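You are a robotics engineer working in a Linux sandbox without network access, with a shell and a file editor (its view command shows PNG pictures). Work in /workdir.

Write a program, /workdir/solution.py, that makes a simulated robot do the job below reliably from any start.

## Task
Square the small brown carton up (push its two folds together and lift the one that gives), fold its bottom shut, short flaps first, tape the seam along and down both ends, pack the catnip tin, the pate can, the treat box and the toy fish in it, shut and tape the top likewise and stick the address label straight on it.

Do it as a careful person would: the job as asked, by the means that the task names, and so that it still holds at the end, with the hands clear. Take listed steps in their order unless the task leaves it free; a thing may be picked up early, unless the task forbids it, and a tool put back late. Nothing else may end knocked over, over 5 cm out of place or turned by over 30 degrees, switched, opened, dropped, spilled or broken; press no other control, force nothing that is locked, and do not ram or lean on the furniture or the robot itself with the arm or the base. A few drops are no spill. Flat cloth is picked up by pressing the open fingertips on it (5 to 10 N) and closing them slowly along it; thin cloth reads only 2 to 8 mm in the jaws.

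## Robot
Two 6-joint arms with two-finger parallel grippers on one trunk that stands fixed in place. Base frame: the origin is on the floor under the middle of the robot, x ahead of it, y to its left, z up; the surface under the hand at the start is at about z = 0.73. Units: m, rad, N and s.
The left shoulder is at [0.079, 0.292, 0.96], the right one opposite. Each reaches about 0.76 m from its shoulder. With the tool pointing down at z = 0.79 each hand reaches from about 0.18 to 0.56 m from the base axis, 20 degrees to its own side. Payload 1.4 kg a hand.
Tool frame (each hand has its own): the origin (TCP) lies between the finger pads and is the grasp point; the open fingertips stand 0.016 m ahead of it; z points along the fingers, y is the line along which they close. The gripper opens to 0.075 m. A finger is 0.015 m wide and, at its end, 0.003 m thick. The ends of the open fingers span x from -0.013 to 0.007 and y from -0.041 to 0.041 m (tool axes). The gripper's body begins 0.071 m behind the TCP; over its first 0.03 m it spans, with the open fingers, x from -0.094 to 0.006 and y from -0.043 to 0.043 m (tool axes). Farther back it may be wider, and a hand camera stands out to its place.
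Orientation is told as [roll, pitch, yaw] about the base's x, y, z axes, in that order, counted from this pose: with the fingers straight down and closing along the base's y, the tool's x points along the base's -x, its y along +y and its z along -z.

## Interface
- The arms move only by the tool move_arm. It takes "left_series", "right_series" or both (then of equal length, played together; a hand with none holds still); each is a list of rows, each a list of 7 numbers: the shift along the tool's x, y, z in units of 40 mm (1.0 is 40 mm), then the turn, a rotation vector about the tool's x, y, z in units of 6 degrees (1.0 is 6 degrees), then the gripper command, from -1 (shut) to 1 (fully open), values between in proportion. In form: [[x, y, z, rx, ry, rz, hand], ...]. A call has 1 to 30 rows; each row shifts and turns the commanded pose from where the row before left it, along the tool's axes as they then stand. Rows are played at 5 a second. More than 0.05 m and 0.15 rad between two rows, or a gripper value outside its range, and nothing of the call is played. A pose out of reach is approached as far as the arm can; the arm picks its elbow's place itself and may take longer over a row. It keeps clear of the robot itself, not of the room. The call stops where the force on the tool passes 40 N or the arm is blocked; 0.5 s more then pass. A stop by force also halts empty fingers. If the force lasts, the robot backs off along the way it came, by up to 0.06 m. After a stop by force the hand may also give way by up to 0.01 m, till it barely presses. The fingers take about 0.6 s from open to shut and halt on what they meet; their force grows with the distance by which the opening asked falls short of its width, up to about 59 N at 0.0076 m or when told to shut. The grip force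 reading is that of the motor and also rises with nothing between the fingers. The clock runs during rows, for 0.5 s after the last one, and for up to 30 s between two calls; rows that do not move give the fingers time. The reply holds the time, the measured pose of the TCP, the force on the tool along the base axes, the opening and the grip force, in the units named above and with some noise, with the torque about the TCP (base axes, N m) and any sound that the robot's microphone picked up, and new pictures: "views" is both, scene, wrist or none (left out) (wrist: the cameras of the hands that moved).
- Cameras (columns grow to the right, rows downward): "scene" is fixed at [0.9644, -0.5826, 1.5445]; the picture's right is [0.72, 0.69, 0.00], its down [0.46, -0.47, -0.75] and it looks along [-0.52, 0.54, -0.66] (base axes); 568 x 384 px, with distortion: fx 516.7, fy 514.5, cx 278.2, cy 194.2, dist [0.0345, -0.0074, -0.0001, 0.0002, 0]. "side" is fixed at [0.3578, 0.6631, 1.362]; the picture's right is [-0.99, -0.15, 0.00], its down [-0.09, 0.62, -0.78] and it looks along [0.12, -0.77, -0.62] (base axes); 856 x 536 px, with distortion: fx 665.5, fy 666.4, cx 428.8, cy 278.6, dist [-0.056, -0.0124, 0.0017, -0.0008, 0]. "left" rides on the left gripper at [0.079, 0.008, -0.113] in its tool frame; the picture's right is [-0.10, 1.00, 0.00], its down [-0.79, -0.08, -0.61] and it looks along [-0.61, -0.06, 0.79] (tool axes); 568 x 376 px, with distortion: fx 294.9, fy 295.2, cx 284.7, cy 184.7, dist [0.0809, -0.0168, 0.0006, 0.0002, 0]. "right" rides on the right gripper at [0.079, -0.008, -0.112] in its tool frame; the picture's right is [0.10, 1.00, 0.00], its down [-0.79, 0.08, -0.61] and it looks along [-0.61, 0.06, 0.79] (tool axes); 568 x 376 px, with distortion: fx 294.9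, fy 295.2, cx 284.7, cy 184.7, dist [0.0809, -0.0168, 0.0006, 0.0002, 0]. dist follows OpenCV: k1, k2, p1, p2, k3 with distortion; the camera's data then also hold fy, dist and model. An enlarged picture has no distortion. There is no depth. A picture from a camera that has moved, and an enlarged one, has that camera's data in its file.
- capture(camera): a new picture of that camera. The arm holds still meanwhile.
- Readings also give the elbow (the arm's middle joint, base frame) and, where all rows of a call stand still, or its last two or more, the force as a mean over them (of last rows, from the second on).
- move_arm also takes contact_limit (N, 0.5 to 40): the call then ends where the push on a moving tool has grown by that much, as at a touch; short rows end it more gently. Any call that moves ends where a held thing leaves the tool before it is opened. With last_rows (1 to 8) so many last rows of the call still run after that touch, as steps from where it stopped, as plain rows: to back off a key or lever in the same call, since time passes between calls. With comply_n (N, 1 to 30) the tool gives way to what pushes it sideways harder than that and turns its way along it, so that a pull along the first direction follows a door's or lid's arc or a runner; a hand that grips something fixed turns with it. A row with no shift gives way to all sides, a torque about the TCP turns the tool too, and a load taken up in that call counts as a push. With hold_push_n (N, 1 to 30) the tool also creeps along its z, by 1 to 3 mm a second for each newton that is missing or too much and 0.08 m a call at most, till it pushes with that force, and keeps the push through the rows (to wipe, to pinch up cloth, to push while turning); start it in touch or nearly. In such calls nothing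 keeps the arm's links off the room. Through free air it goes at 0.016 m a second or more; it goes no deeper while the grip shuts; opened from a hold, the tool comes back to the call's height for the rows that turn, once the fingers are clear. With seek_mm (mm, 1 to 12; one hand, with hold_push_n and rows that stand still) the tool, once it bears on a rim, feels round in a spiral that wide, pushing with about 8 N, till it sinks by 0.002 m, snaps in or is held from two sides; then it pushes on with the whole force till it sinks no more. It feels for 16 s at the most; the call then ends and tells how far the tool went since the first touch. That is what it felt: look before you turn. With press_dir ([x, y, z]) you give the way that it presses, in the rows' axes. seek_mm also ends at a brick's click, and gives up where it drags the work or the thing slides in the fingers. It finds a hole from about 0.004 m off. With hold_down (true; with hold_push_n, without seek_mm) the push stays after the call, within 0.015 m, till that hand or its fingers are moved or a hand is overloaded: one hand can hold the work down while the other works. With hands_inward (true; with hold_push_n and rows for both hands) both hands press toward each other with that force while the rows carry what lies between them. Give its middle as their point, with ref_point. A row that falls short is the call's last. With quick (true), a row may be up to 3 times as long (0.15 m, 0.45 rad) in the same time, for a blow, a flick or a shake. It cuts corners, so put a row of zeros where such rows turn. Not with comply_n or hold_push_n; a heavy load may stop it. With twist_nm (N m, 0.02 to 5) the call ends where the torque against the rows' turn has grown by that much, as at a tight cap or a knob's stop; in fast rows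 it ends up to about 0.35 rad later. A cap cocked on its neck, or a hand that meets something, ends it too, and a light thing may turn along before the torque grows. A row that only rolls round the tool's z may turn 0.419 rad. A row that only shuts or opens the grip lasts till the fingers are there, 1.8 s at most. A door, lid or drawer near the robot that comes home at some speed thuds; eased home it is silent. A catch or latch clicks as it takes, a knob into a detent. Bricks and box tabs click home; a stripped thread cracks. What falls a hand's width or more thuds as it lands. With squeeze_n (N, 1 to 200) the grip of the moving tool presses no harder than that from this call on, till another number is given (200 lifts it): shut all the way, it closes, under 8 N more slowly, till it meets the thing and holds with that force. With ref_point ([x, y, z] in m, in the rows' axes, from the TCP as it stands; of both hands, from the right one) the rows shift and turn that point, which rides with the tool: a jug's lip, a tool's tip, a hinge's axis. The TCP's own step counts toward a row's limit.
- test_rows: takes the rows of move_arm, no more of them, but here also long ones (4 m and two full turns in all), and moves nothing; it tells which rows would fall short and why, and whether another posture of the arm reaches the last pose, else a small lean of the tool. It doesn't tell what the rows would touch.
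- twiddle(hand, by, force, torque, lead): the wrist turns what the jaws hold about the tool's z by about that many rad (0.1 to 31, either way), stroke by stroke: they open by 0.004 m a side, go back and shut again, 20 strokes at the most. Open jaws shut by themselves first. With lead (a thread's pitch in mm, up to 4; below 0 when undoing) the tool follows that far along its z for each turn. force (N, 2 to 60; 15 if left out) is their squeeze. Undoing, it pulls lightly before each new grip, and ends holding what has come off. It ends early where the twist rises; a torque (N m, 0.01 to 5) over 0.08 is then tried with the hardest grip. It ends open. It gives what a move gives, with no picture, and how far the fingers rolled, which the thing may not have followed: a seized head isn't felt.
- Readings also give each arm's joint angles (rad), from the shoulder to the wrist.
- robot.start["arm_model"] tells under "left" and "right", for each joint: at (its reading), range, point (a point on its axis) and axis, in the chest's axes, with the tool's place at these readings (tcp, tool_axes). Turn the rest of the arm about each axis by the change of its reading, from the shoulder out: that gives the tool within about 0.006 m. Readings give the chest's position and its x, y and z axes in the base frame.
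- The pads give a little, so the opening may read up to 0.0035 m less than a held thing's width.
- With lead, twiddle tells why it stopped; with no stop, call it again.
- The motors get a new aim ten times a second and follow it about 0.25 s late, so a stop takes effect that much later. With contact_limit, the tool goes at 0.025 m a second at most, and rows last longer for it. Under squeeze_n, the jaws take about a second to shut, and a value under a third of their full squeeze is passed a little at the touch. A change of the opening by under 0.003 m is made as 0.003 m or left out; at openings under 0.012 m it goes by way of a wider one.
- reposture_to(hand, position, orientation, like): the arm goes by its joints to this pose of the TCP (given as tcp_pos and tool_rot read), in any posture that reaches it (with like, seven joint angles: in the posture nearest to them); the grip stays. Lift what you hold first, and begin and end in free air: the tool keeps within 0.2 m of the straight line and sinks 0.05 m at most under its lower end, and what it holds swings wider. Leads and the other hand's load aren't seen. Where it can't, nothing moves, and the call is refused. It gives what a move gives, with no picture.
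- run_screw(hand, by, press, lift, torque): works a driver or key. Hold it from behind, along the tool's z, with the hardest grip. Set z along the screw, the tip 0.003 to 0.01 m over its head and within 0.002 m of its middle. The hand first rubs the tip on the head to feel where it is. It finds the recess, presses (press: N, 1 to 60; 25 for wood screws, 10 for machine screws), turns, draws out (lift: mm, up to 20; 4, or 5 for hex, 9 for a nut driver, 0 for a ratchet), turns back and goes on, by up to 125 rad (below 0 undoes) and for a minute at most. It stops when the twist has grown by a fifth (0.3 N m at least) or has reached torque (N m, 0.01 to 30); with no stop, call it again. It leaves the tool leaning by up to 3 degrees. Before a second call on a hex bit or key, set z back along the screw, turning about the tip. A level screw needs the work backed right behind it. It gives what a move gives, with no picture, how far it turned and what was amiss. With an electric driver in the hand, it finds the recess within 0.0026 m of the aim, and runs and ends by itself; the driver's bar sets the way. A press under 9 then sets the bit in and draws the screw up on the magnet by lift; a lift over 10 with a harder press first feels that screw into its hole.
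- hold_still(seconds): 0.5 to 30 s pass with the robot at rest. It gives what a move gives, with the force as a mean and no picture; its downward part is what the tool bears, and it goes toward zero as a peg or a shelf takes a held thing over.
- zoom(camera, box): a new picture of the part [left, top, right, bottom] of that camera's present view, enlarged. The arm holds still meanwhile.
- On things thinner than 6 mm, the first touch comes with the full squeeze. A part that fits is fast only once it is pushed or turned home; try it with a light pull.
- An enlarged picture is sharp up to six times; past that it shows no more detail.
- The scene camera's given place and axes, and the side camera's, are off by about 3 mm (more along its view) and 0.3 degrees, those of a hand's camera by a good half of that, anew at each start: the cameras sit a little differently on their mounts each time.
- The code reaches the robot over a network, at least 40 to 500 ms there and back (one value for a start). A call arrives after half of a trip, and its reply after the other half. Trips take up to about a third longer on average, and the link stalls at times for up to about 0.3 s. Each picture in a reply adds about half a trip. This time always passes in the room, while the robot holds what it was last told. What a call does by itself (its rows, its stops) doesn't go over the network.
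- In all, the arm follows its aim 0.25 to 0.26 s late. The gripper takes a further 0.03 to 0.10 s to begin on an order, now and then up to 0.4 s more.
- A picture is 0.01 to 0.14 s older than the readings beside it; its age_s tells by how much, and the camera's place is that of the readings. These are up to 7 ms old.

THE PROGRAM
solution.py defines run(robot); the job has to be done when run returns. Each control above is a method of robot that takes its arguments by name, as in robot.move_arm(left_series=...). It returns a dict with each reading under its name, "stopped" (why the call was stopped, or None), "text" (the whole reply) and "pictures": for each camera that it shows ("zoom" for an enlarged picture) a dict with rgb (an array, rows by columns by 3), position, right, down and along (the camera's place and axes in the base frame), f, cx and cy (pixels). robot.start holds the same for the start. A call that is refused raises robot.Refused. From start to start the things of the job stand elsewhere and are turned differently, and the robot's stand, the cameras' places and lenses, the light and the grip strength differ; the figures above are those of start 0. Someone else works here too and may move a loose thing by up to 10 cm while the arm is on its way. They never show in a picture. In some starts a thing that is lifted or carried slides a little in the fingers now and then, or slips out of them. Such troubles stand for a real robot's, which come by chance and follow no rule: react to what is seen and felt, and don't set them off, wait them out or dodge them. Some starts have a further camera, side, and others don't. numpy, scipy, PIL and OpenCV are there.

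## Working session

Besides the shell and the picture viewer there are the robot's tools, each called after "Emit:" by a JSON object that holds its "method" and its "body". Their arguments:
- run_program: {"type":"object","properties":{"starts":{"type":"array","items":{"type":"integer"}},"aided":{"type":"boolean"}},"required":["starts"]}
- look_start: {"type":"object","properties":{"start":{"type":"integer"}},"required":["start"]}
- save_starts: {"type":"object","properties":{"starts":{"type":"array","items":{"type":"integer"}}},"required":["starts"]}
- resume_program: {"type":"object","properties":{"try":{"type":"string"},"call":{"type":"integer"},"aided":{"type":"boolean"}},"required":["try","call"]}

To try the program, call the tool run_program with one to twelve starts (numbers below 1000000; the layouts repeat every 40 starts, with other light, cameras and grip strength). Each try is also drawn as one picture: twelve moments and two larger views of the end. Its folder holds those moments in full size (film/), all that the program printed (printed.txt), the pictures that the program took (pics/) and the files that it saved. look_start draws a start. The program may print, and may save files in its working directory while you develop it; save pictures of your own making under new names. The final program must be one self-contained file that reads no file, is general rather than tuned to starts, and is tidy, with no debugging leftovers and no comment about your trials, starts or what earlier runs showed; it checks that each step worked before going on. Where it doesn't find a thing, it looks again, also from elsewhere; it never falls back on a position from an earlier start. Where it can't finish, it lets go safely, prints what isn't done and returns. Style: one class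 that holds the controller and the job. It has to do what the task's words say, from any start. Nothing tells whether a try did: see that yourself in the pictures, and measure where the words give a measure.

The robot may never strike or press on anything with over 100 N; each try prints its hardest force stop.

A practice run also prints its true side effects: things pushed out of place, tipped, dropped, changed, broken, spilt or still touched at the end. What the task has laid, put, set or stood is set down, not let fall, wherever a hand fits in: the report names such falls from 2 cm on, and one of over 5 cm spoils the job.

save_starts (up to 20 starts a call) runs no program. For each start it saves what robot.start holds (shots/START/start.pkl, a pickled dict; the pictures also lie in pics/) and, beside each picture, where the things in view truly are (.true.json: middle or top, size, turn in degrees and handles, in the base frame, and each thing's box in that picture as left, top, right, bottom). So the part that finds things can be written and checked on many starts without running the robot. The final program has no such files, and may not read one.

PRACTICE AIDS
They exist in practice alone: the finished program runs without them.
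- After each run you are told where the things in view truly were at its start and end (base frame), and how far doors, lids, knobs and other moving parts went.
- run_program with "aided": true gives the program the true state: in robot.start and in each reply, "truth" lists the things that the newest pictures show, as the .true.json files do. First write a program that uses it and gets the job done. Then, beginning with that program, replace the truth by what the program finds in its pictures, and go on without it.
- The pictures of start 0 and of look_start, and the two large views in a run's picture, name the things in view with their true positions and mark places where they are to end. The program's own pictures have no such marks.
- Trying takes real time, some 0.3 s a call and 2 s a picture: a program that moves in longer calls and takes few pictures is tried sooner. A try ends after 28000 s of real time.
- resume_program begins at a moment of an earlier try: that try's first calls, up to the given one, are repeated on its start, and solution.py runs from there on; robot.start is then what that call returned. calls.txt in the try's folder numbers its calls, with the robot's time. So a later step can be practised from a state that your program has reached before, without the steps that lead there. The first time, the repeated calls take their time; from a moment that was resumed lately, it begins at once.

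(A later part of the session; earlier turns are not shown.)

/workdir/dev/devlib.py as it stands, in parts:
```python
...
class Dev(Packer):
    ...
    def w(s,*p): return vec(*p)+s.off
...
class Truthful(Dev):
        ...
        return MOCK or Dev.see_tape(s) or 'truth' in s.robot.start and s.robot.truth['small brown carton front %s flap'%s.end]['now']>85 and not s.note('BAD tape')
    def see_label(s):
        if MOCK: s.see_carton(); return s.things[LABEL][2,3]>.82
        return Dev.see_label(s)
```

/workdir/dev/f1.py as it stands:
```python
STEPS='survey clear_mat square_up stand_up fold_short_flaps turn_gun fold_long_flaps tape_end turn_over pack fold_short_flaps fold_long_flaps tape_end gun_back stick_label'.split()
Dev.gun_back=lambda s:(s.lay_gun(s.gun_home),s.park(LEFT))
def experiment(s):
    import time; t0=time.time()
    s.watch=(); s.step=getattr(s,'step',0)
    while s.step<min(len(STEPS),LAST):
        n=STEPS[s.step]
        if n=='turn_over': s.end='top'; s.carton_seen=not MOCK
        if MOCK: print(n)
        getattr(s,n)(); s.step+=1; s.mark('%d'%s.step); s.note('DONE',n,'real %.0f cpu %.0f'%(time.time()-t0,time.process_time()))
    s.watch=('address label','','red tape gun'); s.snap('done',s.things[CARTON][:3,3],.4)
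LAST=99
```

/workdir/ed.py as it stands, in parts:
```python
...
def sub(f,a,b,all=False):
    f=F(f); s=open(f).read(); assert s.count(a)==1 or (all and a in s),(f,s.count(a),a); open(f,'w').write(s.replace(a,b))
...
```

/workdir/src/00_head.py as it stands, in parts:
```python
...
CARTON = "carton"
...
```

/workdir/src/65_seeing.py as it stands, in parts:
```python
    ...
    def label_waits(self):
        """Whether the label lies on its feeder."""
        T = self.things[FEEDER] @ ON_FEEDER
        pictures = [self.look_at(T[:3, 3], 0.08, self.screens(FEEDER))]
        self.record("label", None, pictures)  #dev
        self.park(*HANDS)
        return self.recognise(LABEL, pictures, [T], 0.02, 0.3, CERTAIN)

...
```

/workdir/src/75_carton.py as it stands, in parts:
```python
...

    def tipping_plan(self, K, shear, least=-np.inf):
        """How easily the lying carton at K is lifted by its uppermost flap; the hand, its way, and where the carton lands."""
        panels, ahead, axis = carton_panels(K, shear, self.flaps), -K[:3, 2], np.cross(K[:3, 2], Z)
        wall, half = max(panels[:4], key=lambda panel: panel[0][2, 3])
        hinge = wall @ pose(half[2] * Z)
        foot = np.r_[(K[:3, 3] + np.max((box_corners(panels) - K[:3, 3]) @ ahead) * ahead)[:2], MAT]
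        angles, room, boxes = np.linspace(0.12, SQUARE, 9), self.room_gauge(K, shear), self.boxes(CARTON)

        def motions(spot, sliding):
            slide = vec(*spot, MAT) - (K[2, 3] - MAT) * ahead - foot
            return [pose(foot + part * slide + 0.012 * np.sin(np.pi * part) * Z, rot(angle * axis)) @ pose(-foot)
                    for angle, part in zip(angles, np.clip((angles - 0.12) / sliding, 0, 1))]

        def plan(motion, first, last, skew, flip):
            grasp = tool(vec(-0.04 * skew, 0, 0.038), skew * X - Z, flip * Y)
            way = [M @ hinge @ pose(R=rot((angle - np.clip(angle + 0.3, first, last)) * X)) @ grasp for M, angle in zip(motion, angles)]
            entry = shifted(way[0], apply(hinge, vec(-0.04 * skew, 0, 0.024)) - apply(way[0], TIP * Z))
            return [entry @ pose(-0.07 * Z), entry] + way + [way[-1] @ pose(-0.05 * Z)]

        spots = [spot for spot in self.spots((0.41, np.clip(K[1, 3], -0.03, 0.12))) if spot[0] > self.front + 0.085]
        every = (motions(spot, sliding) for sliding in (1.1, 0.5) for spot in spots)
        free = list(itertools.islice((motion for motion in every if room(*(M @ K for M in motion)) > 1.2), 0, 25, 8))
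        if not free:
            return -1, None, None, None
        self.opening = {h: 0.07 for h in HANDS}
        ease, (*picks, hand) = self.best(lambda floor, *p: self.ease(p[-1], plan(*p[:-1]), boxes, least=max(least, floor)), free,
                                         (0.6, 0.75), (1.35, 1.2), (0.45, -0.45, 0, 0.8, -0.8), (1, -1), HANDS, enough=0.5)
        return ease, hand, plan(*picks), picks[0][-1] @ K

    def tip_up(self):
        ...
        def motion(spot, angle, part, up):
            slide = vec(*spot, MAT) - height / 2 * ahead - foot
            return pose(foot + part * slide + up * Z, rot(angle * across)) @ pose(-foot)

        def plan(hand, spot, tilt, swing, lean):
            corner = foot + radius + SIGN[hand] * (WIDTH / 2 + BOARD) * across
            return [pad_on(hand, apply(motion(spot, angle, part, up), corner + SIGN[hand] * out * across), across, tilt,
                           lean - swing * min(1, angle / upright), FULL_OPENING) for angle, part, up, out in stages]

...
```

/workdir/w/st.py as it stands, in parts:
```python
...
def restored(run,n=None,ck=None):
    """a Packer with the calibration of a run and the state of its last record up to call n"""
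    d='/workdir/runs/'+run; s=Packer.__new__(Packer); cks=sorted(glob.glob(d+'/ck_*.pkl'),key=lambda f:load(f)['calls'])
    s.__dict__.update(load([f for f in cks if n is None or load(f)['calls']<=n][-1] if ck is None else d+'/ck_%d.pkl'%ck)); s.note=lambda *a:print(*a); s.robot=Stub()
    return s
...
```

```bash
cd /workdir && cat src/70_goods.py src/55_planning.py; cat w/k1.py; cat mock.py mockall.sh build.py
```

```text
    # ------------------------------------------------------------ carrying things

    def remember(self, name, T):
        self.things[name] = T
        self.solids[name] = (carton_panels(T, self.shear, self.flaps) if name == CARTON
                             else [(T @ pose(middle), vec(*half)) for middle, half in PARTS[name]])

    @contextlib.contextmanager
    def as_if_holding(self, hand, name, grasp):
        real, self.carried = self.carried, {**self.carried, hand: (name, grasp)}
        try:
            yield
        finally:
            self.carried = real

    def check_hold(self, hand):
        name, grasp = self.carried[hand]
        if self.jaws(hand) < GRIPPED[name] / 2:
            T = self.here(hand) @ inverse(grasp)
            del self.carried[hand]
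            self.remember(name, level(*T[:2, 3], self.things[name][2, 3], yaw_of(T)))
            self.mislaid.append(name)
            raise Trouble(f"the {name} is not in the hand")

    def pick_up(self, hand, name, grasp):
        """Take a thing, after a last look at it from close by."""
        expected = self.things[name]
        self.park(OTHER[hand])
        self.reach(hand, shifted(expected @ grasp, HOVER * Z))
        self.see(name, hand)
        distance, angle = apart(expected, self.things[name])
        require(distance < 0.015 and angle < 0.25, f"the {name} is not where it was")
        target = self.things[name] @ grasp
        self.reach(hand, shifted(target, 0.035 * Z), 0.003)
        self.move(0.03, **{hand: target})
        self.settle(hand, tries=2)
        self.grip(200 if name == GUN else SOFT_SQUEEZE, **{hand: 0.0})
        self.carried[hand] = name, grasp
        del self.solids[name]
        self.move(0.06, **{hand: shifted(target, 0.03 * Z)})
        self.check_hold(hand)

    def put_down(self, hand, T):
        name, grasp = self.carried[hand]
        self.reach(hand, shifted(T @ grasp, 0.03 * Z))
        self.check_hold(hand)
        self.move(0.04, **{hand: shifted(T @ grasp, -0.002 * Z)})
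        self.release(hand, T, 0.02)
        self.move(**{hand: shifted(T @ grasp, HOVER * Z)})

    def release(self, hand, T, play):
        name, _ = self.carried.pop(hand)
        self.remember(name, T)
        self.stay(hand)
        self.grip(**{hand: GRIPPED[name] + play})

    # ------------------------------------------------------------ the goods

    def packing_grasp(self, name, T):
        """How easily the right hand takes a thing at T in the way that packing needs, and that grasp."""
        self.opening[RIGHT] = GRIPPED[name] + 0.022
        boxes = self.boxes(name)
        grasps = [grasp_on(name, yaw, STOWAGE[name][3]) for yaw in grasp_yaws(name)]
        ease, (grasp,) = self.best(lambda least, G: self.ease(RIGHT, hovering(T @ G), boxes, least=least), grasps, enough=0.7)
        return ease, grasp

    def is_aside(self, name):
        T = self.things[name]
        return T[1, 3] < min(-0.29, self.side - 0.73) and self.packing_grasp(name, T)[0] > 0.35

    def set_aside(self, name):
        """Take one of the goods to a free place on the right, or else nearer to the right arm."""
        T, boxes = self.things[name], self.boxes(name)
        self.opening = dict.fromkeys(HANDS, GRIPPED[name] + 0.022)

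        def rate(least, hand, askew, lean, tilt, yaw):
            quality = 1 - 0.4 * (hand == LEFT) - 0.4 * abs(askew) - 0.8 * abs(lean) - 0.15 * abs(tilt)
            poses = hovering(T @ grasp_on(name, yaw + askew, tilt, lean))
            return quality * min(1, self.ease(hand, poses, boxes, least=0.45 * max(least, 0)) / 0.45)

        ease, (hand, askew, lean, tilt, yaw) = self.best(
            rate, (RIGHT, LEFT), (0,) if name in ROUND else (0, 0.35, -0.35), (0, 0.2, -0.2, 0.35, -0.35)[:5 if name == FISH else 3],
            (0, -0.2, 0.2, -0.4, -0.55, -0.7, -0.8, -0.88), grasp_yaws(name), enough=0.88)
        self.note("pick", name, hand, round(ease, 2), [askew, lean, tilt, yaw])  #dev
        if ease < 0.1:
            return self.rake(name)
        grasp, aligned = grasp_on(name, yaw + askew, tilt, lean), grasp_on(name, yaw, tilt)
        edge = min(-0.31, self.side - 0.75)
        spots = sorted(itertools.product(np.arange(self.front + 0.05, 0.65, 0.03), np.arange(-0.7, 0.3, 0.03)),
                       key=lambda spot: np.hypot(spot[0] - 0.34, spot[1] + 0.45) + 2 * max(0, spot[1] - edge))
        others = self.boxes("table", name)

        def rate_place(least, spot, turn):
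            place = level(*spot, MAT, yaw_of(T) + turn)
            room = min(ball_gaps(placed(place, outline(*SIZE[name][:2], 0.005)), others).min() / 0.04 - 0.4,
                       1 if spot[1] < edge else 0.2)
            room = room if room <= least else min(room, self.ease(hand, hovering(place @ aligned), boxes, least=least))
            return room if room <= max(least, 0.3) else min(room, max(self.packing_grasp(name, place)[0], 0.3))

        room, (spot, turn) = self.best(rate_place, spots, (0, -0.5, 0.5, -1, 1, -1.5, 1.5), enough=0.55)
        self.note("pick", "spot", round(room, 2), vec(*spot), turn)  #dev
        require(room > 0, f"there is no free place for the {name}")
        self.pick_up(hand, name, grasp)
        self.carried[hand] = name, aligned
        self.put_down(hand, level(*spot, MAT, yaw_of(T) + turn))

    def rake(self, name):
        """Draw a thing that cannot be gripped nearer, with the fingertips over its far edge."""
        T = self.things[name]
        hand = LEFT if T[1, 3] > 0 else RIGHT
        self.opening[hand] = 0.0
        outward = np.arctan2(T[1, 3] - 0.3 * SIGN[hand], T[0, 3] - 0.06)
        top = apply(T, vec(-0.018 * (name == BOX) * np.sign(T[:3, 0] @ heading(outward)), 0, SIZE[name][2] - 0.008))

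        def plan(beyond, tilt, roll):
            on = level(*top, outward) @ tool(beyond * X, X * np.sin(tilt) - Z * np.cos(tilt), Y) @ level(0, 0, 0, roll)
            return [shifted(on, 0.03 * Z), on, shifted(on, -0.1 * heading(outward))]

        above, on, drawn = plan(*self.pick(hand, plan, (0.045, 0.035, 0.028, 0.02, 0.01, 0), (0.6, 0.8, 0.9, 1.0, 1.1),
                                           (0, 0.75, -0.75), but=(name,), enough=0.15))
        self.park(OTHER[hand])
        self.reach(hand, above)
        self.push[hand] = -3 * Z, TIP * Z
        self.move(0.04, **{hand: on})
        self.move(0.04, **{hand: drawn})
        self.push.clear()
        self.move(**{hand: shifted(drawn, HOVER * Z)})
        self.remember(name, shifted(T, -0.08 * heading(outward)))
        self.see(name, hand)

    def clear_mat(self):
        for name in sorted(SIZE, key=lambda name: np.linalg.norm(self.things[name][:2, 3] - (0.06, -0.3))):
            self.achieve(lambda: self.is_aside(name), lambda: self.set_aside(name), tries=6, park=False)

    def way_out(self, T, slide):
        """Poses of the right hand that lead up out of the carton from T, each nudged to where it has most room."""
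        boxes, scale = self.boxes("table"), vec(1, 1, 0, 8, 8, 8)

        def nudged(T, x):
            return pose(T[:3, 3] + (x * scale)[:3], rot((x * scale)[3:]) @ T[:3, :3])

        def misfit(x, T):
            q = self.posture(RIGHT, nudged(T, x))
            room = np.r_[ball_gaps(self.balls(RIGHT, q), boxes).min(0), joint_margins(q) / 8]
            return np.r_[np.maximum(1 - room / EASY_GAP, 0) ** 2, 20 * x]

        way = [T, shifted(T, 0.003 * Z - slide), shifted(T, 0.02 * Z - slide)]
        while way[-1][2, 3] < MAT + 0.235:
            T = shifted(way[-1], 0.02 * Z)
            way.append(nudged(T, least_squares(misfit, np.zeros(6), args=(T,), x_scale=0.005, max_nfev=12).x))
        self.note("pick", "way", [round(self.ease(RIGHT, [T], self.boxes(*SIZE)), 2) for T in way])  #dev
        return way

    def packing_ease(self, K, least):
        return self.ease(RIGHT, [T for name in STOWAGE for T in hovering(K @ stowed(name)[1])], self.boxes(CARTON, *SIZE), least=least)

    def stow(self, name):
        """Set one of the goods down on its place in the carton."""
        self.bring_carton(self.packing_ease, *PACKING_PLACE)
        ease, grasp = self.packing_grasp(name, self.things[name])
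        if ease < 0.1:
            return self.set_aside(name)
        self.pick_up(RIGHT, name, grasp)
        K = self.things[CARTON]
        self.see_carton()
        require(apart(K, self.things[CARTON])[0] < 0.02, "the carton is not where it was")
        place, target = (self.things[CARTON] @ T for T in stowed(name))
        way = self.way_out(target, STOWAGE[name][2] * K[:3, 0])
        self.reach(RIGHT, way[-1])
        self.check_hold(RIGHT)
        for stretch in (way[:7:-1], way[7:3:-1], way[3::-1]):
            self.settle(RIGHT, within=0.0025, tries=2)
            self.move(0.06, right=stretch)
            self.err("stow", RIGHT)  #dev
            require(np.linalg.norm(self.lag(RIGHT)) < 0.014, "the hand does not get into the carton")
        self.snap("in", K[:3, 3] + .1 * Z, .45, ("scene",))  #dev
        self.release(RIGHT, place, 0.01)
        self.move(0.08, right=way[1:])

    def is_packed(self, name):
        return all(abs(apply(inverse(self.things[CARTON]), self.things[name][:3, 3])) < (LENGTH / 2, WIDTH / 2, 0.06))

    def spread_flaps(self):
        def spreading_ease(K, least):
            return 1.3 * min(self.straddling_plan(K, hand, pair, SPREADING, least / 1.3)[0] for hand in HANDS)

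        pair = SHORT if self.flaps[0, SHORT::2].max() > -0.3 else LONG
        self.bring_carton(spreading_ease, *PACKING_PLACE)
        self.spread_pair(pair)

    def pack(self):
        """Bend the flaps outward, so that the hand fits in, and set the goods down inside."""
        self.achieve(lambda: self.see_carton() and self.flaps[0].max() < -0.3, self.spread_flaps, tries=6)
        for name in STOWAGE:
            self.achieve(lambda: self.is_packed(name), lambda: self.stow(name), tries=6)

    # ------------------------------------------------------------ choosing poses and ways

    def posture(self, hand, T):
        """Joint angles for a pose, good enough for planning. Near full stretch they have to be exact."""
        errors = self.errors[hand]
        q = joints_for(hand, shifted(T, -errors[6:9] - errors[12:15])) - errors[:6]
        return self.solve(hand, T) if q[2] < 1.1 and joint_margin(q) > 0 else q

    def held_balls(self, hand):
        if hand not in self.carried:
            return np.zeros((0, 4))
        name, grasp = self.carried[hand]
        if name in HELD_BALLS:
            return placed(inverse(grasp), HELD_BALLS[name])
        middle, half = PARTS[name][0]
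        return placed(inverse(grasp), outline(2 * half[0], 2 * half[1], middle[2] - half[2]))

    def balls(self, hand, q=None):
        errors = self.errors[hand]
        opening = GRIPPED[self.carried[hand][0]] if hand in self.carried else self.opening[hand]
        carried = np.vstack([hand_balls(hand, opening), self.held_balls(hand)])
        balls = arm_balls(hand, (self.goal[hand] if q is None else q) + errors[:6], carried)
        return balls + np.r_[errors[6:9] + errors[12:15], 0]

    def boxes(self, *but, also=()):
        """Everything that is in the way, the table first."""
        return stacked([box for name, boxes in self.solids.items() if name not in but for box in boxes] + list(also))

    def ease(self, hand, poses, boxes, arms=(), least=-np.inf):
        """1 where the joints and the arm have all the room they need in these poses, under 0 where they have none.

        The fingertips and what they hold may touch the table. The reckoning is cut short once it is under `least`.
        """
        postures = [self.posture(hand, T) for T in poses]
        ease = min(1, min(map(joint_margin, postures)) / EASY_MARGIN)
        for q in postures:
            if ease <= least:
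                break
            balls = self.balls(hand, q)
            gaps = ball_gaps(balls, boxes)
            gaps[0, :12] += np.repeat((1, 0.018, 0.008), 4)
            gaps[0, HAND_BALLS:-LINK_BALLS] = 1
            ease = min(ease, min([gaps.min()] + [gap_between(balls, arm) for arm in arms]) / EASY_GAP)
        return ease

    @staticmethod
    def best(rate, *choices, enough=0.97):
        """The best rating and the picks that give it, one from each list; the first that are good `enough` will do."""
        top, chosen = -np.inf, None
        for picks in itertools.product(*choices):
            rating = rate(top + 0.02, *picks)
            if rating > top + 0.02:
                top, chosen = rating, picks
            if top >= enough:
                break
        return top, chosen

    def pick(self, hand, plan, *choices, but=(), also=(), enough=0.97):
        """The choices for which `plan` gives the easiest poses."""
        boxes = self.boxes(*but, also=also)
        ease, picks = self.best(lambda least, *p: self.ease(hand, plan(*p), boxes, least=least), *choices, enough=enough)
        self.note("pick", hand, round(ease, 2), picks)  #dev
        require(ease >= 0, f"the {hand} arm has no room for its next move")
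        return picks

    def way_room(self, hand, stops, boxes, arm, least):
        """By how much an arm has more room than it needs on its way through these postures."""
        legs = [np.linspace(a, b, 1 + int(abs(b - a) @ JOINT_REACH / 0.015), endpoint=False) for a, b in zip(stops, stops[1:])]
        way = np.vstack(legs + [stops[-1]])

        def gap(q):
            balls = self.balls(hand, q)
            return min(ball_gaps(balls, boxes).min(), gap_between(balls, arm))

        count = np.arange(len(way))
        needs = np.minimum(np.minimum(gap(way[0]) + 0.002 * count, gap(way[-1]) + 0.002 * count[::-1]) - 0.004, 0.025)
        room = np.inf
        for i in np.argsort(count % 4, kind="stable"):
            room = min(room, gap(way[i]) - needs[i])
            if room <= least:
                break
        return room

    def travel(self, hand, end):
        """Take an arm to a posture, round whatever is in the way."""
        begin, boxes, arm = self.goal[hand], self.boxes(), self.balls(OTHER[hand])
        lifts = [lift * vec(0, -1, 0, 0, 0, 0) for lift in (0, 0.15, 0.3, 0.5, 0.8)]
        detours = np.random.default_rng(0).normal(vec(0, -0.3, 0, 0, 0, 0), 0.4, (200, 6))
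        ways = [[begin + a, end + b] for a in lifts for b in lifts] + [[(begin + end) / 2 + d] for d in detours[:100]]
        ways += [[begin + a / 2, end + b / 2] for a, b in zip(detours, detours[::-1])]
        ways = [np.array([begin, *np.clip(way, JOINT_LOW, JOINT_HIGH), end]) for way in ways]
        most, chosen = -np.inf, None
        for stops in sorted(ways, key=lambda stops: np.linalg.norm(np.diff(stops, axis=0) * JOINT_REACH, axis=1).sum()):
            room = self.way_room(hand, stops, boxes, arm, most)
            if room > most:
                most, chosen = room, stops
            if most >= 0:
                break
        if most < 0: self.note("travel", hand, "room", most)  #dev
        require(most > -0.02, f"the {hand} arm finds no free way")
        legs = [np.linspace(a, b, 2 + int(abs(b - a).max() / 0.1))[1:] for a, b in zip(chosen, chosen[1:])]
        self.send({hand: np.vstack(legs)})

    def reach(self, hand, T, within=0.004):
        self.travel(hand, self.solve(hand, T))
        self.settle(hand, within=within, tries=3)

    def park(self, *hands):
        for hand in hands:
            if not np.allclose(self.goal[hand], PARKED * MIRROR[hand]):
                self.travel(hand, PARKED * MIRROR[hand])
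from w.st import *
ims=[]
for run in ('064_start1','064_start31'):
    s=restored(run,ck=3); K=s.things[CARTON]; ims.append(plan_view(s,title=run)); shear=s.shear
    panels, ahead, axis = carton_panels(K, shear, s.flaps), -K[:3, 2], np.cross(K[:3, 2], Z)
    foot = np.r_[(K[:3, 3] + np.max((box_corners(panels) - K[:3, 3]) @ ahead) * ahead)[:2], MAT]
    angles, room = np.linspace(0.12, SQUARE, 9), s.room_gauge(K, shear)
    def motions(spot, sliding):
        slide = vec(*spot, MAT) - (K[2, 3] - MAT) * ahead - foot
        return [pose(foot + part * slide + 0.012 * np.sin(np.pi * part) * Z, rot(angle * axis)) @ pose(-foot) for angle, part in zip(angles, np.clip((angles - 0.12) / sliding, 0, 1))]
    print(run,s.front,room(K),K[:3,3])
    for spot in ((.41,.05),(.41,.12),(.36,.16),(.4,.2)):
        for sl in (1.1,.5): print(spot,sl,np.array([room(M@K) for M in motions(spot,sl)]).round(2))
cv2.imwrite('pics/m.png',np.hstack(ims))
"""Kinematic stand-in for smoke tests: python3 mock.py [start]"""
import sys,os,runpy,copy
from kin import *
import geo
class Mock:
    class Refused(Exception): pass
    def __init__(s,n):
        s.start=geo.start(n); L=geo.pickle.load(open('/workdir/w/layouts.pkl','rb'))[n]; s.start['layout']=L; s.truth=list(L['truth'].values()); s.start['truth']=s.truth
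        s.T={h:read_pose(s.start,h) for h in SIDES}; s.g={h:1 for h in SIDES}; s.t=0; s.n=0
    def reply(s,pics=()):
        s.n+=1
        r={'stopped':None,'text':'','time':s.t,'truth':s.truth,'pictures':{c:dict(s.start['pictures'][c if c!='zoom' else 'scene']) for c in pics}}
        for h in SIDES:
            T=s.T[h]; q=ik(h,T); g=SIGN[h]
            r.update({h+'_tcp_pos':T[:3,3].tolist(),h+'_tool_rot':Rotation.from_matrix(T[:3,:3]@DOWN).as_euler('xyz').tolist(),h+'_contact_force':[0,0,0],h+'_torque':[0,0,0],h+'_opening':(s.g[h]+1)*.0375,h+'_grasp_force':0,h+'_joint angles':[-g*q[0],q[1],0,q[2],q[3],np.pi/2+g*q[4],-g*q[5]]})
        return r
    def move_arm(s,left_series=None,right_series=None,views=None,**k):
        if left_series and right_series: assert len(left_series)==len(right_series)
        for h,S in zip(SIDES,(left_series,right_series)):
            if S is None: continue
            assert 1<=len(S)<=30; worst=9
            for r in S:
                r=np.array(r); m=3 if k.get('quick') else 1
                assert np.linalg.norm(r[:3])*.04<=.05*m and np.linalg.norm(r[3:6])*np.radians(6)<=.15*m and abs(r[6])<=1,r
                s.T[h]=s.T[h]@pose(r[:3]*.04,rot(r[3:6]*np.radians(6))); s.g[h]=r[6]
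                q=ik(h,s.T[h])
                if margin(q)<worst: worst,wq,wp=margin(q),q,s.T[h][:3,3]
            if worst<0: print('  mock: call',s.n+1,h,'out of range',wq.round(2),wp.round(3))
        s.t+=len(left_series or right_series)*.2+.7
        return s.reply([h for h,S in zip(SIDES,(left_series,right_series)) if S and views in('wrist','both')]+(['scene'] if views in('scene','both') else []))
    def reposture_to(s,hand,position,orientation,**k): s.T[hand]=pose(position,Rotation.from_euler("xyz",orientation).as_matrix()@DOWN); return s.reply()
    def hold_still(s,seconds): s.t+=seconds; return s.reply()
    def capture(s,camera): return {'pictures':s.reply([camera])['pictures'],'truth':s.truth}
    def zoom(s,camera,box): return {'pictures':s.reply(['zoom'])['pictures'],'truth':s.truth}
if __name__=='__main__':
    m=Mock(int(sys.argv[1]) if len(sys.argv)>1 else 0); d='/tmp/mock'+''.join(sys.argv[1:2]); os.makedirs(d,exist_ok=True); os.chdir(d)
    G=runpy.run_path('/workdir/solution.py'); G.get('Packer',Mock).fit_arms=lambda s,x: setattr(s,'grid_shift',np.zeros(3))
    if G.get('STATE'): m.T=G['pickle'].loads(G['zlib'].decompress(G['base64'].b64decode(G['STATE'])))['command']
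    G['run'](m); print('mock ok',m.n,'calls',round(m.t),'s')
#!/bin/sh
# mockall.sh layouts...: problems of the kinematic smoke test
echo "$@" | tr ' ' '\n' | OMP_NUM_THREADS=1 OPENBLAS_NUM_THREADS=1 xargs -P2 -I{} sh -c 'timeout 250 python3 -u mock.py {} > /tmp/mock_{}.txt 2>&1'
for n in "$@"; do awk -v n=$n '/^[a-z_]+$/{s=$0} /TROUBLE|RANGE|near|room -/{ $1=""; if(!seen[$0]++ && c[s]++<2) print n, s, $0} /^mock ok/{ok=1} END{if(!ok) print n, s, "unfinished"}' /tmp/mock_$n.txt; done | sed 's/np.float64//g; s/ require <.*//' | cut -c1-130
"""build.py [experiment.py [checkpoint.pkl]]: no argument builds the final program."""
import sys,glob,base64,zlib,pickle
src=''.join(open(f).read() for f in sorted(glob.glob('/workdir/src/*.py')))
if len(sys.argv)==1:
    src=''.join(l for l in src.splitlines(True) if not l.rstrip().endswith('#dev'))
else:
    st=''
    if len(sys.argv)>2:
        b=open(sys.argv[2],'rb').read(); st=base64.b64encode(zlib.compress(b)).decode(); print('resume at call',pickle.loads(b)['calls'])
    src+=open('/workdir/dev/devlib.py').read()+open('/workdir/dev/draw.py').read()+open(sys.argv[1]).read()+'\nSTATE=%r\n'%st
open('/workdir/solution.py','w').write(src); compile(src,'solution.py','exec')
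```

```bash
cd /workdir && cat ed.py w/st.py r && python3 build.py dev/f1.py && ./r w/k1.py
```

```text
"""from ed import *: sub(file, old, new), cut(file, from_text, to_text, new)"""
import glob
def F(f): return f if '/' in f else glob.glob('/workdir/src/%s*.py'%f)[0]
def sub(f,a,b,all=False):
    f=F(f); s=open(f).read(); assert s.count(a)==1 or (all and a in s),(f,s.count(a),a); open(f,'w').write(s.replace(a,b))
def cut(f,a,b,new):
    f=F(f); s=open(f).read(); i=s.index(a); j=s.index(b,i+1) if b else len(s); open(f,'w').write(s[:i]+new+s[j:])
from lib import *
class Stub:
    Refused=KeyError
def restored(run,n=None,ck=None):
    """a Packer with the calibration of a run and the state of its last record up to call n"""
    d='/workdir/runs/'+run; s=Packer.__new__(Packer); cks=sorted(glob.glob(d+'/ck_*.pkl'),key=lambda f:load(f)['calls'])
    s.__dict__.update(load([f for f in cks if n is None or load(f)['calls']<=n][-1] if ck is None else d+'/ck_%d.pkl'%ck)); s.note=lambda *a:print(*a); s.robot=Stub()
    return s
def plan_view(s,extra=(),title='',k=700):
    im=np.full((int(.75*k),int(1.1*k),3),255,np.uint8); f=lambda P:np.int32(np.c_[(.6-P[:,1])*k,(.85-P[:,0])*k])
    for v in np.arange(-.5,.9,.1):
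        cv2.polylines(im,[f(np.array([[v,-1],[v,1]])),f(np.array([[-1,v],[1,v]]))],0,(235,235,235) if abs(v)>.01 and abs(v-.4)>.01 else (180,180,180))
    for name,boxes in [*s.solids.items(),*[('x',e) for e in extra]]:
        for C in box_corners(boxes): cv2.polylines(im,[cv2.convexHull(f(C))],1,{'carton':(0,100,200),'x':(255,0,255),'table':(0,160,0)}.get(name,(0,0,0)))
    cv2.putText(im,title,(3,14),0,.5,(0,0,0)); return im
#!/bin/sh
cd /workdir; PYTHONPATH=/workdir:$PYTHONPATH exec python3 "$@"
064_start1 0.23000000000000015 0.7812547374985443 [0.426 0.001 0.81 ]
(0.41, 0.05) 1.1 [-1.    1.65  2.74  3.4   3.76  4.37  5.3   5.22  4.99]
(0.41, 0.05) 0.5 [-1.    3.31 -1.   -1.    1.84  3.57  5.19  5.22  4.99]
(0.41, 0.12) 1.1 [-1.    2.1   3.5   4.36  4.87  5.31  5.03  4.97  4.97]
(0.41, 0.12) 0.5 [-1.    3.31 -1.   -1.    1.84  3.57  4.94  4.97  4.97]
(0.36, 0.16) 1.1 [-1.    2.6   3.67  3.28  3.62  3.51  2.93  2.99  3.15]
(0.36, 0.16) 0.5 [-1.    2.4  -1.   -1.   -1.    1.38  2.79  2.99  3.15]
(0.4, 0.2) 1.1 [-1.    2.71  4.33  4.14  4.53  2.95  1.15  1.14  1.3 ]
(0.4, 0.2) 0.5 [-1.    3.13 -1.   -1.    0.55  0.85  0.99  1.14  1.3 ]
064_start31 0.1820000000000001 0.7668198193470558 [0.32  0.119 0.81 ]
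(0.41, 0.05) 1.1 [-1.   -1.    0.55  0.63 -1.   -1.   -1.   -1.   -1.  ]
(0.41, 0.05) 0.5 [-1.   -1.   -1.   -1.    0.94 -1.   -1.   -1.   -1.  ]
(0.41, 0.12) 1.1 [-1.    0.65  0.93  1.25  0.86  0.79  0.63 -1.   -1.  ]
(0.41, 0.12) 0.5 [-1.   -1.   -1.   -1.    1.82  1.    0.69 -1.   -1.  ]
(0.36, 0.16) 1.1 [-1.    0.78 -1.    1.56  2.47  2.73  3.25  3.15  2.87]
(0.36, 0.16) 0.5 [-1.   -1.   -1.   -1.   -1.    1.71  3.18  3.15  2.87]
(0.4, 0.2) 1.1 [-1.    1.11  0.98  2.14  3.1   3.55  4.25  4.11  4.02]
(0.4, 0.2) 0.5 [-1.   -1.   -1.   -1.    1.68  3.39  4.33  4.11  4.02]
```

View /workdir/pics/m.png

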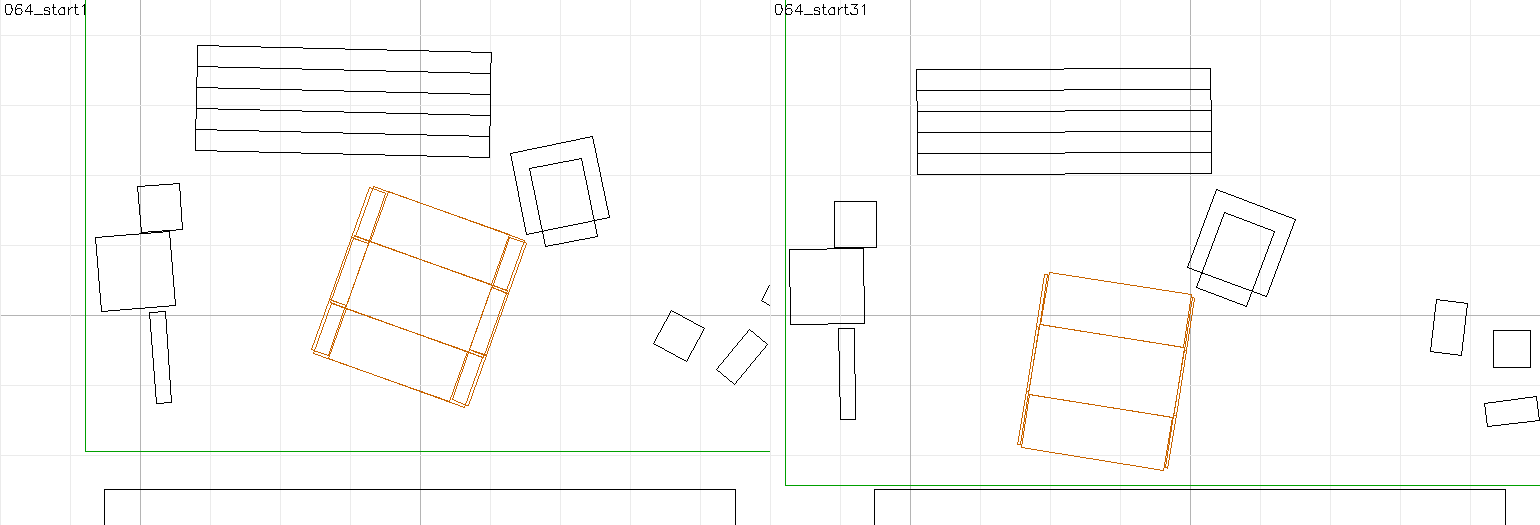

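```bash
cd /workdir && cat > /tmp/e.py <<'EOF'
from ed import *
sub('75','''        free = list(itertools.islice((motion for motion in every if room(*(M @ K for M in motion)) > 1.2), 0, 25, 8))
        if not free:
            return -1, None, None, None
''','''        free = list(itertools.islice((motion for motion in every if room(*(M @ K for M in motion[unchecked:])) > 1.2), 0, 25, 8))
        if not free:
            return (-1, None, None, None) if least > 0 or unchecked > 2 else self.tipping_plan(K, shear, least, 3)
''')
sub('75','''    def tipping_plan(self, K, shear, least=-np.inf):
        """How easily the lying carton at K is lifted by its uppermost flap; the hand, its way, and where the carton lands."""
''','''    def tipping_plan(self, K, shear, least=-np.inf, unchecked=1):
        """How easily the lying carton at K is lifted by its uppermost flap; the hand, its way, and where the carton lands.

        The first `unchecked` poses of the carton may come close to what lies beside it.
        """
''')
sub('75','''        return ease, hand, plan(*picks), picks[0][-1] @ K
''','''        return min(ease, 0.05 + max(room(K), 0) / 3 * (unchecked == 1)), hand, plan(*picks), picks[0][-1] @ K
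''')
sub('dev/devlib.py','''    def see_label(s):
''','''    def label_waits(s): return not s.label_laid if MOCK else Dev.label_waits(s)
    def see_label(s):
''')
EOF
./r /tmp/e.py && python3 build.py dev/f1.py && cat > w/k3.py <<'EOF'
from w.st import *
for run in ('064_start1','064_start31'):
    s=restored(run,ck=3); K=s.things[CARTON]; r=s.tipping_plan(K,s.shear); print(run,r[0],r[1],r[3][:3,3])
EOF
./r w/k3.py; cat src/65_seeing.py src/60_looking.py
```

```text
064_start1 0.3104182458328481 left [ 0.4   -0.     0.859]
064_start31 0.3056066064490186 left [0.38  0.14  0.859]

    # ------------------------------------------------------------ seeing where things are

    def screens(self, *but):
        """The faces of the tall things, which may hide others."""
        faces = [face for name in (CARD, FEEDER) if name in self.things and name not in but
                 for face in posed(self.things[name], looks_of(name))]
        if CARTON in self.things and CARTON not in but:
            faces += carton_looks(self.things[CARTON], self.shear, self.flaps)
        return faces

    def tiles(self, near, radius, height, yaws):
        """Guesses 0.1 m apart that cover the table within this radius."""
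        steps = np.arange(-8, 9) * 0.1
        spots = [np.add(near[:2], step) for step in itertools.product(steps, steps) if np.hypot(*step) <= radius]
        return [level(x, y, height, yaw) for x, y in spots for yaw in yaws
                if self.front - 0.05 < x < self.front + 0.6 and -0.8 < y < self.side + 0.05]

    def search(self, name, pictures, near, radius):
        """Whether these pictures show a thing within this radius; if so, it is remembered."""
        yaws = SQUARE * np.arange({TIN: 1, CAN: 1, BOX: 2, CARD: 1}.get(name, 4))
        guesses = self.tiles(near, radius, MAT + GUN_HEIGHT * (name == GUN), yaws)
        return self.recognise(name, pictures, guesses, 0.05, SQUARE / 2)

    def recognise(self, name, pictures, guesses, reach, turn, needed=RECOGNISED):
        taken = [self.things[other][:3, 3] for other in ROUND if other != name and other in self.things]
        score, T = locate(pictures, looks_of(name), guesses, reach, turn * (name not in ROUND), self.screens(name), taken)
        self.note("see", name, round(score, 2), T[:2, 3], round(np.degrees(yaw_of(T))))  #dev
        if score > needed:
            self.remember(name, T)
            if name == FEEDER:
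                self.remember(LABEL, T @ ON_FEEDER)
        return score > needed

    def survey(self):
        """Calibrate, and find the mat's edges and everything on it."""
        pictures = self.calibrate()
        xs, ys = np.arange(0.05, 0.8, 0.004), np.arange(-0.6, 0.8, 0.004)
        plane = np.stack(np.broadcast_arrays(xs[:, None], ys, MAT), -1)
        mat = sum(cv2.remap(mat_mask(p["rgb"]) & ~p["hidden"], np.float32(project(p, plane)), None, cv2.INTER_NEAREST)
                  for p in pictures) >= 2
        self.front, self.side = xs[mat.sum(1) > 60].min(), ys[mat.sum(0) > 25].max()
        self.solids["table"] = [(pose((self.front + 0.415, self.side - 0.725, MAT - 0.02)), vec(0.44, 0.735, 0.02))]
        self.note("mat", self.front, self.side); self.record("survey", None, pictures)  #dev
        middle = vec(self.front + 0.25, self.side - 0.35, MAT)
        for name in (CARD, FEEDER, GUN, *SIZE):
            if not self.search(name, pictures, middle, 0.55):
                self.find(name, middle)
        self.gun_home = self.things[GUN]
        self.find_carton(pictures, middle, [(ON_LONG_WALL, self.shear)])

    def see(self, name, hand):
        """Look at a thing from where the hand is, and go looking for it if it is not there."""
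        pictures, opening = [self.look(hand)], self.opening[hand]
        self.record("see", name, pictures)  #dev
        if not self.recognise(name, pictures, [self.things[name]], 0.012, 0.25):
            self.find(name, self.things[name][:3, 3])
            self.park(OTHER[hand])
            self.opening[hand] = opening

    def find(self, name, near):
        """Look for a thing round the place where it should be, and then all over the table."""
        pictures = []
        for spot in [near, near] + [vec(self.front + 0.2, self.side - aside, MAT) for aside in (0.65, 0.9, 0.4, 0.15)]:
            pictures.append(self.look_at(spot, 0.12, screens=self.screens(name), earlier=pictures))
            self.record("find", name, pictures)  #dev
            if self.search(name, pictures, spot, 0.15 if len(pictures) == 1 else 0.3):
                return
        raise Trouble(f"the {name} is nowhere to be seen")

    def see_carton(self):
        """Bring the carton's pose and shape up to date."""
        if not self.carton_seen:
            pictures, K = self.views(), self.things[CARTON]
            self.pictures = pictures
            self.record("carton", None, pictures)  #dev
            bases = {(stance, half): K @ level(0, 0, 0, half * np.pi) @ inverse(stance_pose(stance, self.shear, self.flaps))
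                     for stance in STANCES for half in (0, 1)}
            stance, half = max(bases, key=lambda key: bases[key][2, 2] - 0.01 * key[1])
            guess = level(*K[:2, 3], MAT, yaw_of(bases[stance, half]))
            fit = fit_carton(pictures, [guess], 0.1, 0.5, stance, self.shear, np.roll(self.flaps, 2 * half, axis=1), self.screens(CARTON))
            untouched = self.carried and apart(K, fit[1])[0] < 0.012
            if not self.accept_carton(GLIMPSED if untouched else CERTAIN, *fit):
                shapes = [(stance, SQUARE) for stance in STANCES] + [(ON_LONG_WALL, shear) for shear in (FLAT, 0.5, 1.0)]
                self.find_carton(pictures, K[:3, 3], shapes[:1 if self.flaps.min() > 1.2 else 4 if self.flaps.max() > 1.5 else 7])
        self.carton_seen = True
        return True

    def find_carton(self, pictures, near, shapes):
        """Try these stances and shears all round a place, with further pictures until the fit is good."""
        guesses = self.tiles(near, 0.3, MAT, SQUARE * np.arange(4))
        for needed in np.linspace(CERTAIN, RECOGNISED, 3):
            fit = max((fit_carton(pictures, guesses, 0.05, SQUARE / 2, *shape, self.flaps, self.screens(CARTON))
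                       for shape in shapes), key=lambda fit: fit[0])
            if self.accept_carton(needed, *fit):
                return
            self.pictures = pictures = [*pictures, self.look_at(fit[1][:3, 3] if fit[0] > 0.4 else near, 0.2, earlier=pictures)]
        raise Trouble("the carton is not recognised")

    def accept_carton(self, needed, score, K, shear, flaps):
        self.note("see carton", round(score, 2), K[:3, 3], "yaw %.0f up %.0f shear %.0f" % (np.degrees(yaw_of(K)), K[2, 2], np.degrees(shear)), np.degrees(flaps[0]).round())  #dev
        if score > needed:
            self.shear, self.flaps = shear, flaps
            self.remember(CARTON, K)
        return score > needed

    def see_tape(self):
        """Whether both long flaps are browner near the seam than farther out, all along it."""
        self.see_carton()
        spots = apply(self.things[CARTON] @ SEAM, list(itertools.product(np.linspace(-0.09, 0.09, 10), (-0.012, 0.012), (0,))))
        beside = spots + np.outer(np.resize((-0.04, 0.04), len(spots)), self.things[CARTON][:3, 1])
        contrast = np.array([brownness(picture, spots) - brownness(picture, beside) for picture in self.pictures])
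        self.note("tape", *[(100 * np.nan_to_num(c)).astype(int) for c in contrast])  #dev
        return (contrast > 0.07).any(0).mean() > 0.75

    def see_label(self):
        """Whether the label lies on the carton's top."""
        self.see_carton()
        guesses = [self.things[CARTON] @ SEAM @ pose((x, y, 0)) for x in (-0.03, 0.03) for y in (-0.03, 0.03)]
        return self.recognise(LABEL, self.pictures, guesses, 0.03, 0.5, CERTAIN + 0.05)

    def label_waits(self):
        """Whether the label lies on its feeder."""
        T = self.things[FEEDER] @ ON_FEEDER
        pictures = [self.look_at(T[:3, 3], 0.08, self.screens(FEEDER))]
        self.record("label", None, pictures)  #dev
        self.park(*HANDS)
        return self.recognise(LABEL, pictures, [T], 0.02, 0.3, CERTAIN)

    def see_gun_in_hand(self):
        """The gun may have swivelled between the pads under its own weight."""
        pads = pose(self.carried[LEFT][1][:3, 3], rot(SQUARE * X))
        pictures, guess = [self.look(LEFT)], self.here(LEFT) @ inverse(self.carried[LEFT][1]) @ pads
        self.record("grip", guess, pictures)  #dev
        faces = posed(inverse(pads), looks_of(GUN))
        score, T = max((align(pictures, faces, guess @ pose(slide * X), 0, 0.25, 0.001, ())
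                        for slide in np.linspace(-0.004, 0.004, 9)), key=lambda fit: fit[0])
        self.note("see grip", round(score, 2), np.degrees(apart(guess, T)[1]).round(1))  #dev
        if score > GLIMPSED and apart(guess, T)[1] > 0.04:
            self.carried[LEFT] = GUN, pads @ inverse(T) @ self.here(LEFT)

    # ------------------------------------------------------------ looking and calibrating

    def look(self, hand):
        """A picture of a hand's camera with its true pose and the part that the arms hide."""
        self.stay(hand, views="wrist")
        picture = dict(self.reply["pictures"][hand], pose=self.here(hand) @ self.mount[hand], tint=self.tint[hand])
        own, other = placed(self.here(hand), hand_balls(hand, self.jaws(hand))), self.balls(OTHER[hand])
        picture["hidden"] = hidden_by(picture, [own[:18:2], own[1:18:2], own[12:29], *np.split(other, (HAND_BALLS, -LINK_BALLS, -5))])
        picture["id"] = hand, self.robot.shots[hand]  #dev
        return picture

    def views(self):
        """A picture from each free hand, parked and with its fingers shut."""
        free = [hand for hand in HANDS if hand not in self.carried]
        self.park(*free)
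        self.opening.update(dict.fromkeys(free, 0.0))
        return [self.look(hand) for hand in free]

    def look_at(self, middle, radius, screens=(), earlier=()):
        """A picture of a level disc from where a free hand sees it best, and from elsewhere than the earlier ones."""
        points, boxes = np.vstack([middle, oval(*middle, radius, radius)]), self.boxes()
        free = [hand for hand in HANDS if hand not in self.carried]
        self.opening.update(dict.fromkeys(free, 0.0))
        arms = {hand: [self.balls(OTHER[hand])] for hand in free}

        def rate(least, hand, q):
            T = chain(hand, q * MIRROR[hand])[0]
            camera = T @ self.mount[hand]
            eye = camera[:3, 3]
            worth = (0.3 + unit(eye - middle)[2]) / (0.6 + np.linalg.norm(eye - middle))
            worth *= min([1] + [np.linalg.norm(eye - picture["pose"][:3, 3]) / 0.12 for picture in earlier])
            if worth > least:
                seen = in_view(dict(self.lens[hand], pose=camera), points)
                worth *= np.mean(seen & ~covered(eye, points, screens) if worth * seen.mean() ** 2 > least else seen) ** 2
            return worth if worth <= least or self.ease(hand, [T], boxes, arms[hand], 0.7) > 0.7 else -np.inf

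        _, (hand, q) = self.best(rate, free, np.random.default_rng(len(earlier)).uniform(*LOOKING_RANGE, (3000, 6)), enough=np.inf)
        self.travel(hand, self.solve(hand, chain(hand, q * MIRROR[hand])[0]))
        return self.look(hand)

    def calibrate(self):
        """Look over the bench from many postures and fit each arm's errors to the mat's grid."""
        self.opening = {h: 0.0 for h in HANDS}
        sights, pictures = {h: [] for h in HANDS}, {h: [] for h in HANDS}
        for left, right in zip([*SURVEY, PARKED], [*SURVEY[::-1], PARKED]):
            self.turn_joints(left=left, right=right * MIRROR[RIGHT])
            for hand in HANDS:
                self.lens[hand] = picture = self.look(hand)
                pictures[hand].append((self.joints(hand), picture))
                found = left is not PARKED and pose_on_grid(picture, picture["pose"], self.here(hand)[:3, 3])
                if found:
                    sights[hand].append((self.joints(hand), *found))
        require(min(map(len, sights.values())) >= 4, "the mat's grid is not seen well enough to calibrate the arms")
        self.fit_arms(sights)
        for hand in HANDS:
            mat = np.median(np.vstack([p["rgb"][mat_mask(p["rgb"]) > 0] for _, p in pictures[hand]]), axis=0)
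            self.tint[hand] = np.float32(MAT_TINT * mat[1] / mat)
        return [dict(picture, pose=true_pose(h, q, self.errors[h]) @ self.mount[h], tint=self.tint[h])
                for h in HANDS for q, picture in pictures[h]]

    def fit_arms(self, sights):
        slips = [(camera @ inverse(self.mount[h]) - chain(h, q)[0])[:2, 3] for h in HANDS for q, camera, _ in sights[h]]
        self.grid_shift = np.r_[np.angle(np.exp(2j * np.pi / GRID * np.array(slips)).sum(0)) * GRID / (2 * np.pi), 0]
        for hand in HANDS:
            self.errors[hand], self.mount[hand] = fit_arm(hand, sights[hand], self.mount[hand], self.grid_shift)
            self.note("calibration", hand, len(sights[hand]), (self.errors[hand] * 1000).round(), self.grid_shift, np.array([np.linalg.norm(wrap((true_pose(hand, q, self.errors[hand]) - c @ inverse(self.mount[hand]))[:3, 3], GRID)) * 1000 for q, c, _ in sights[hand]]).round(1))  #dev
```

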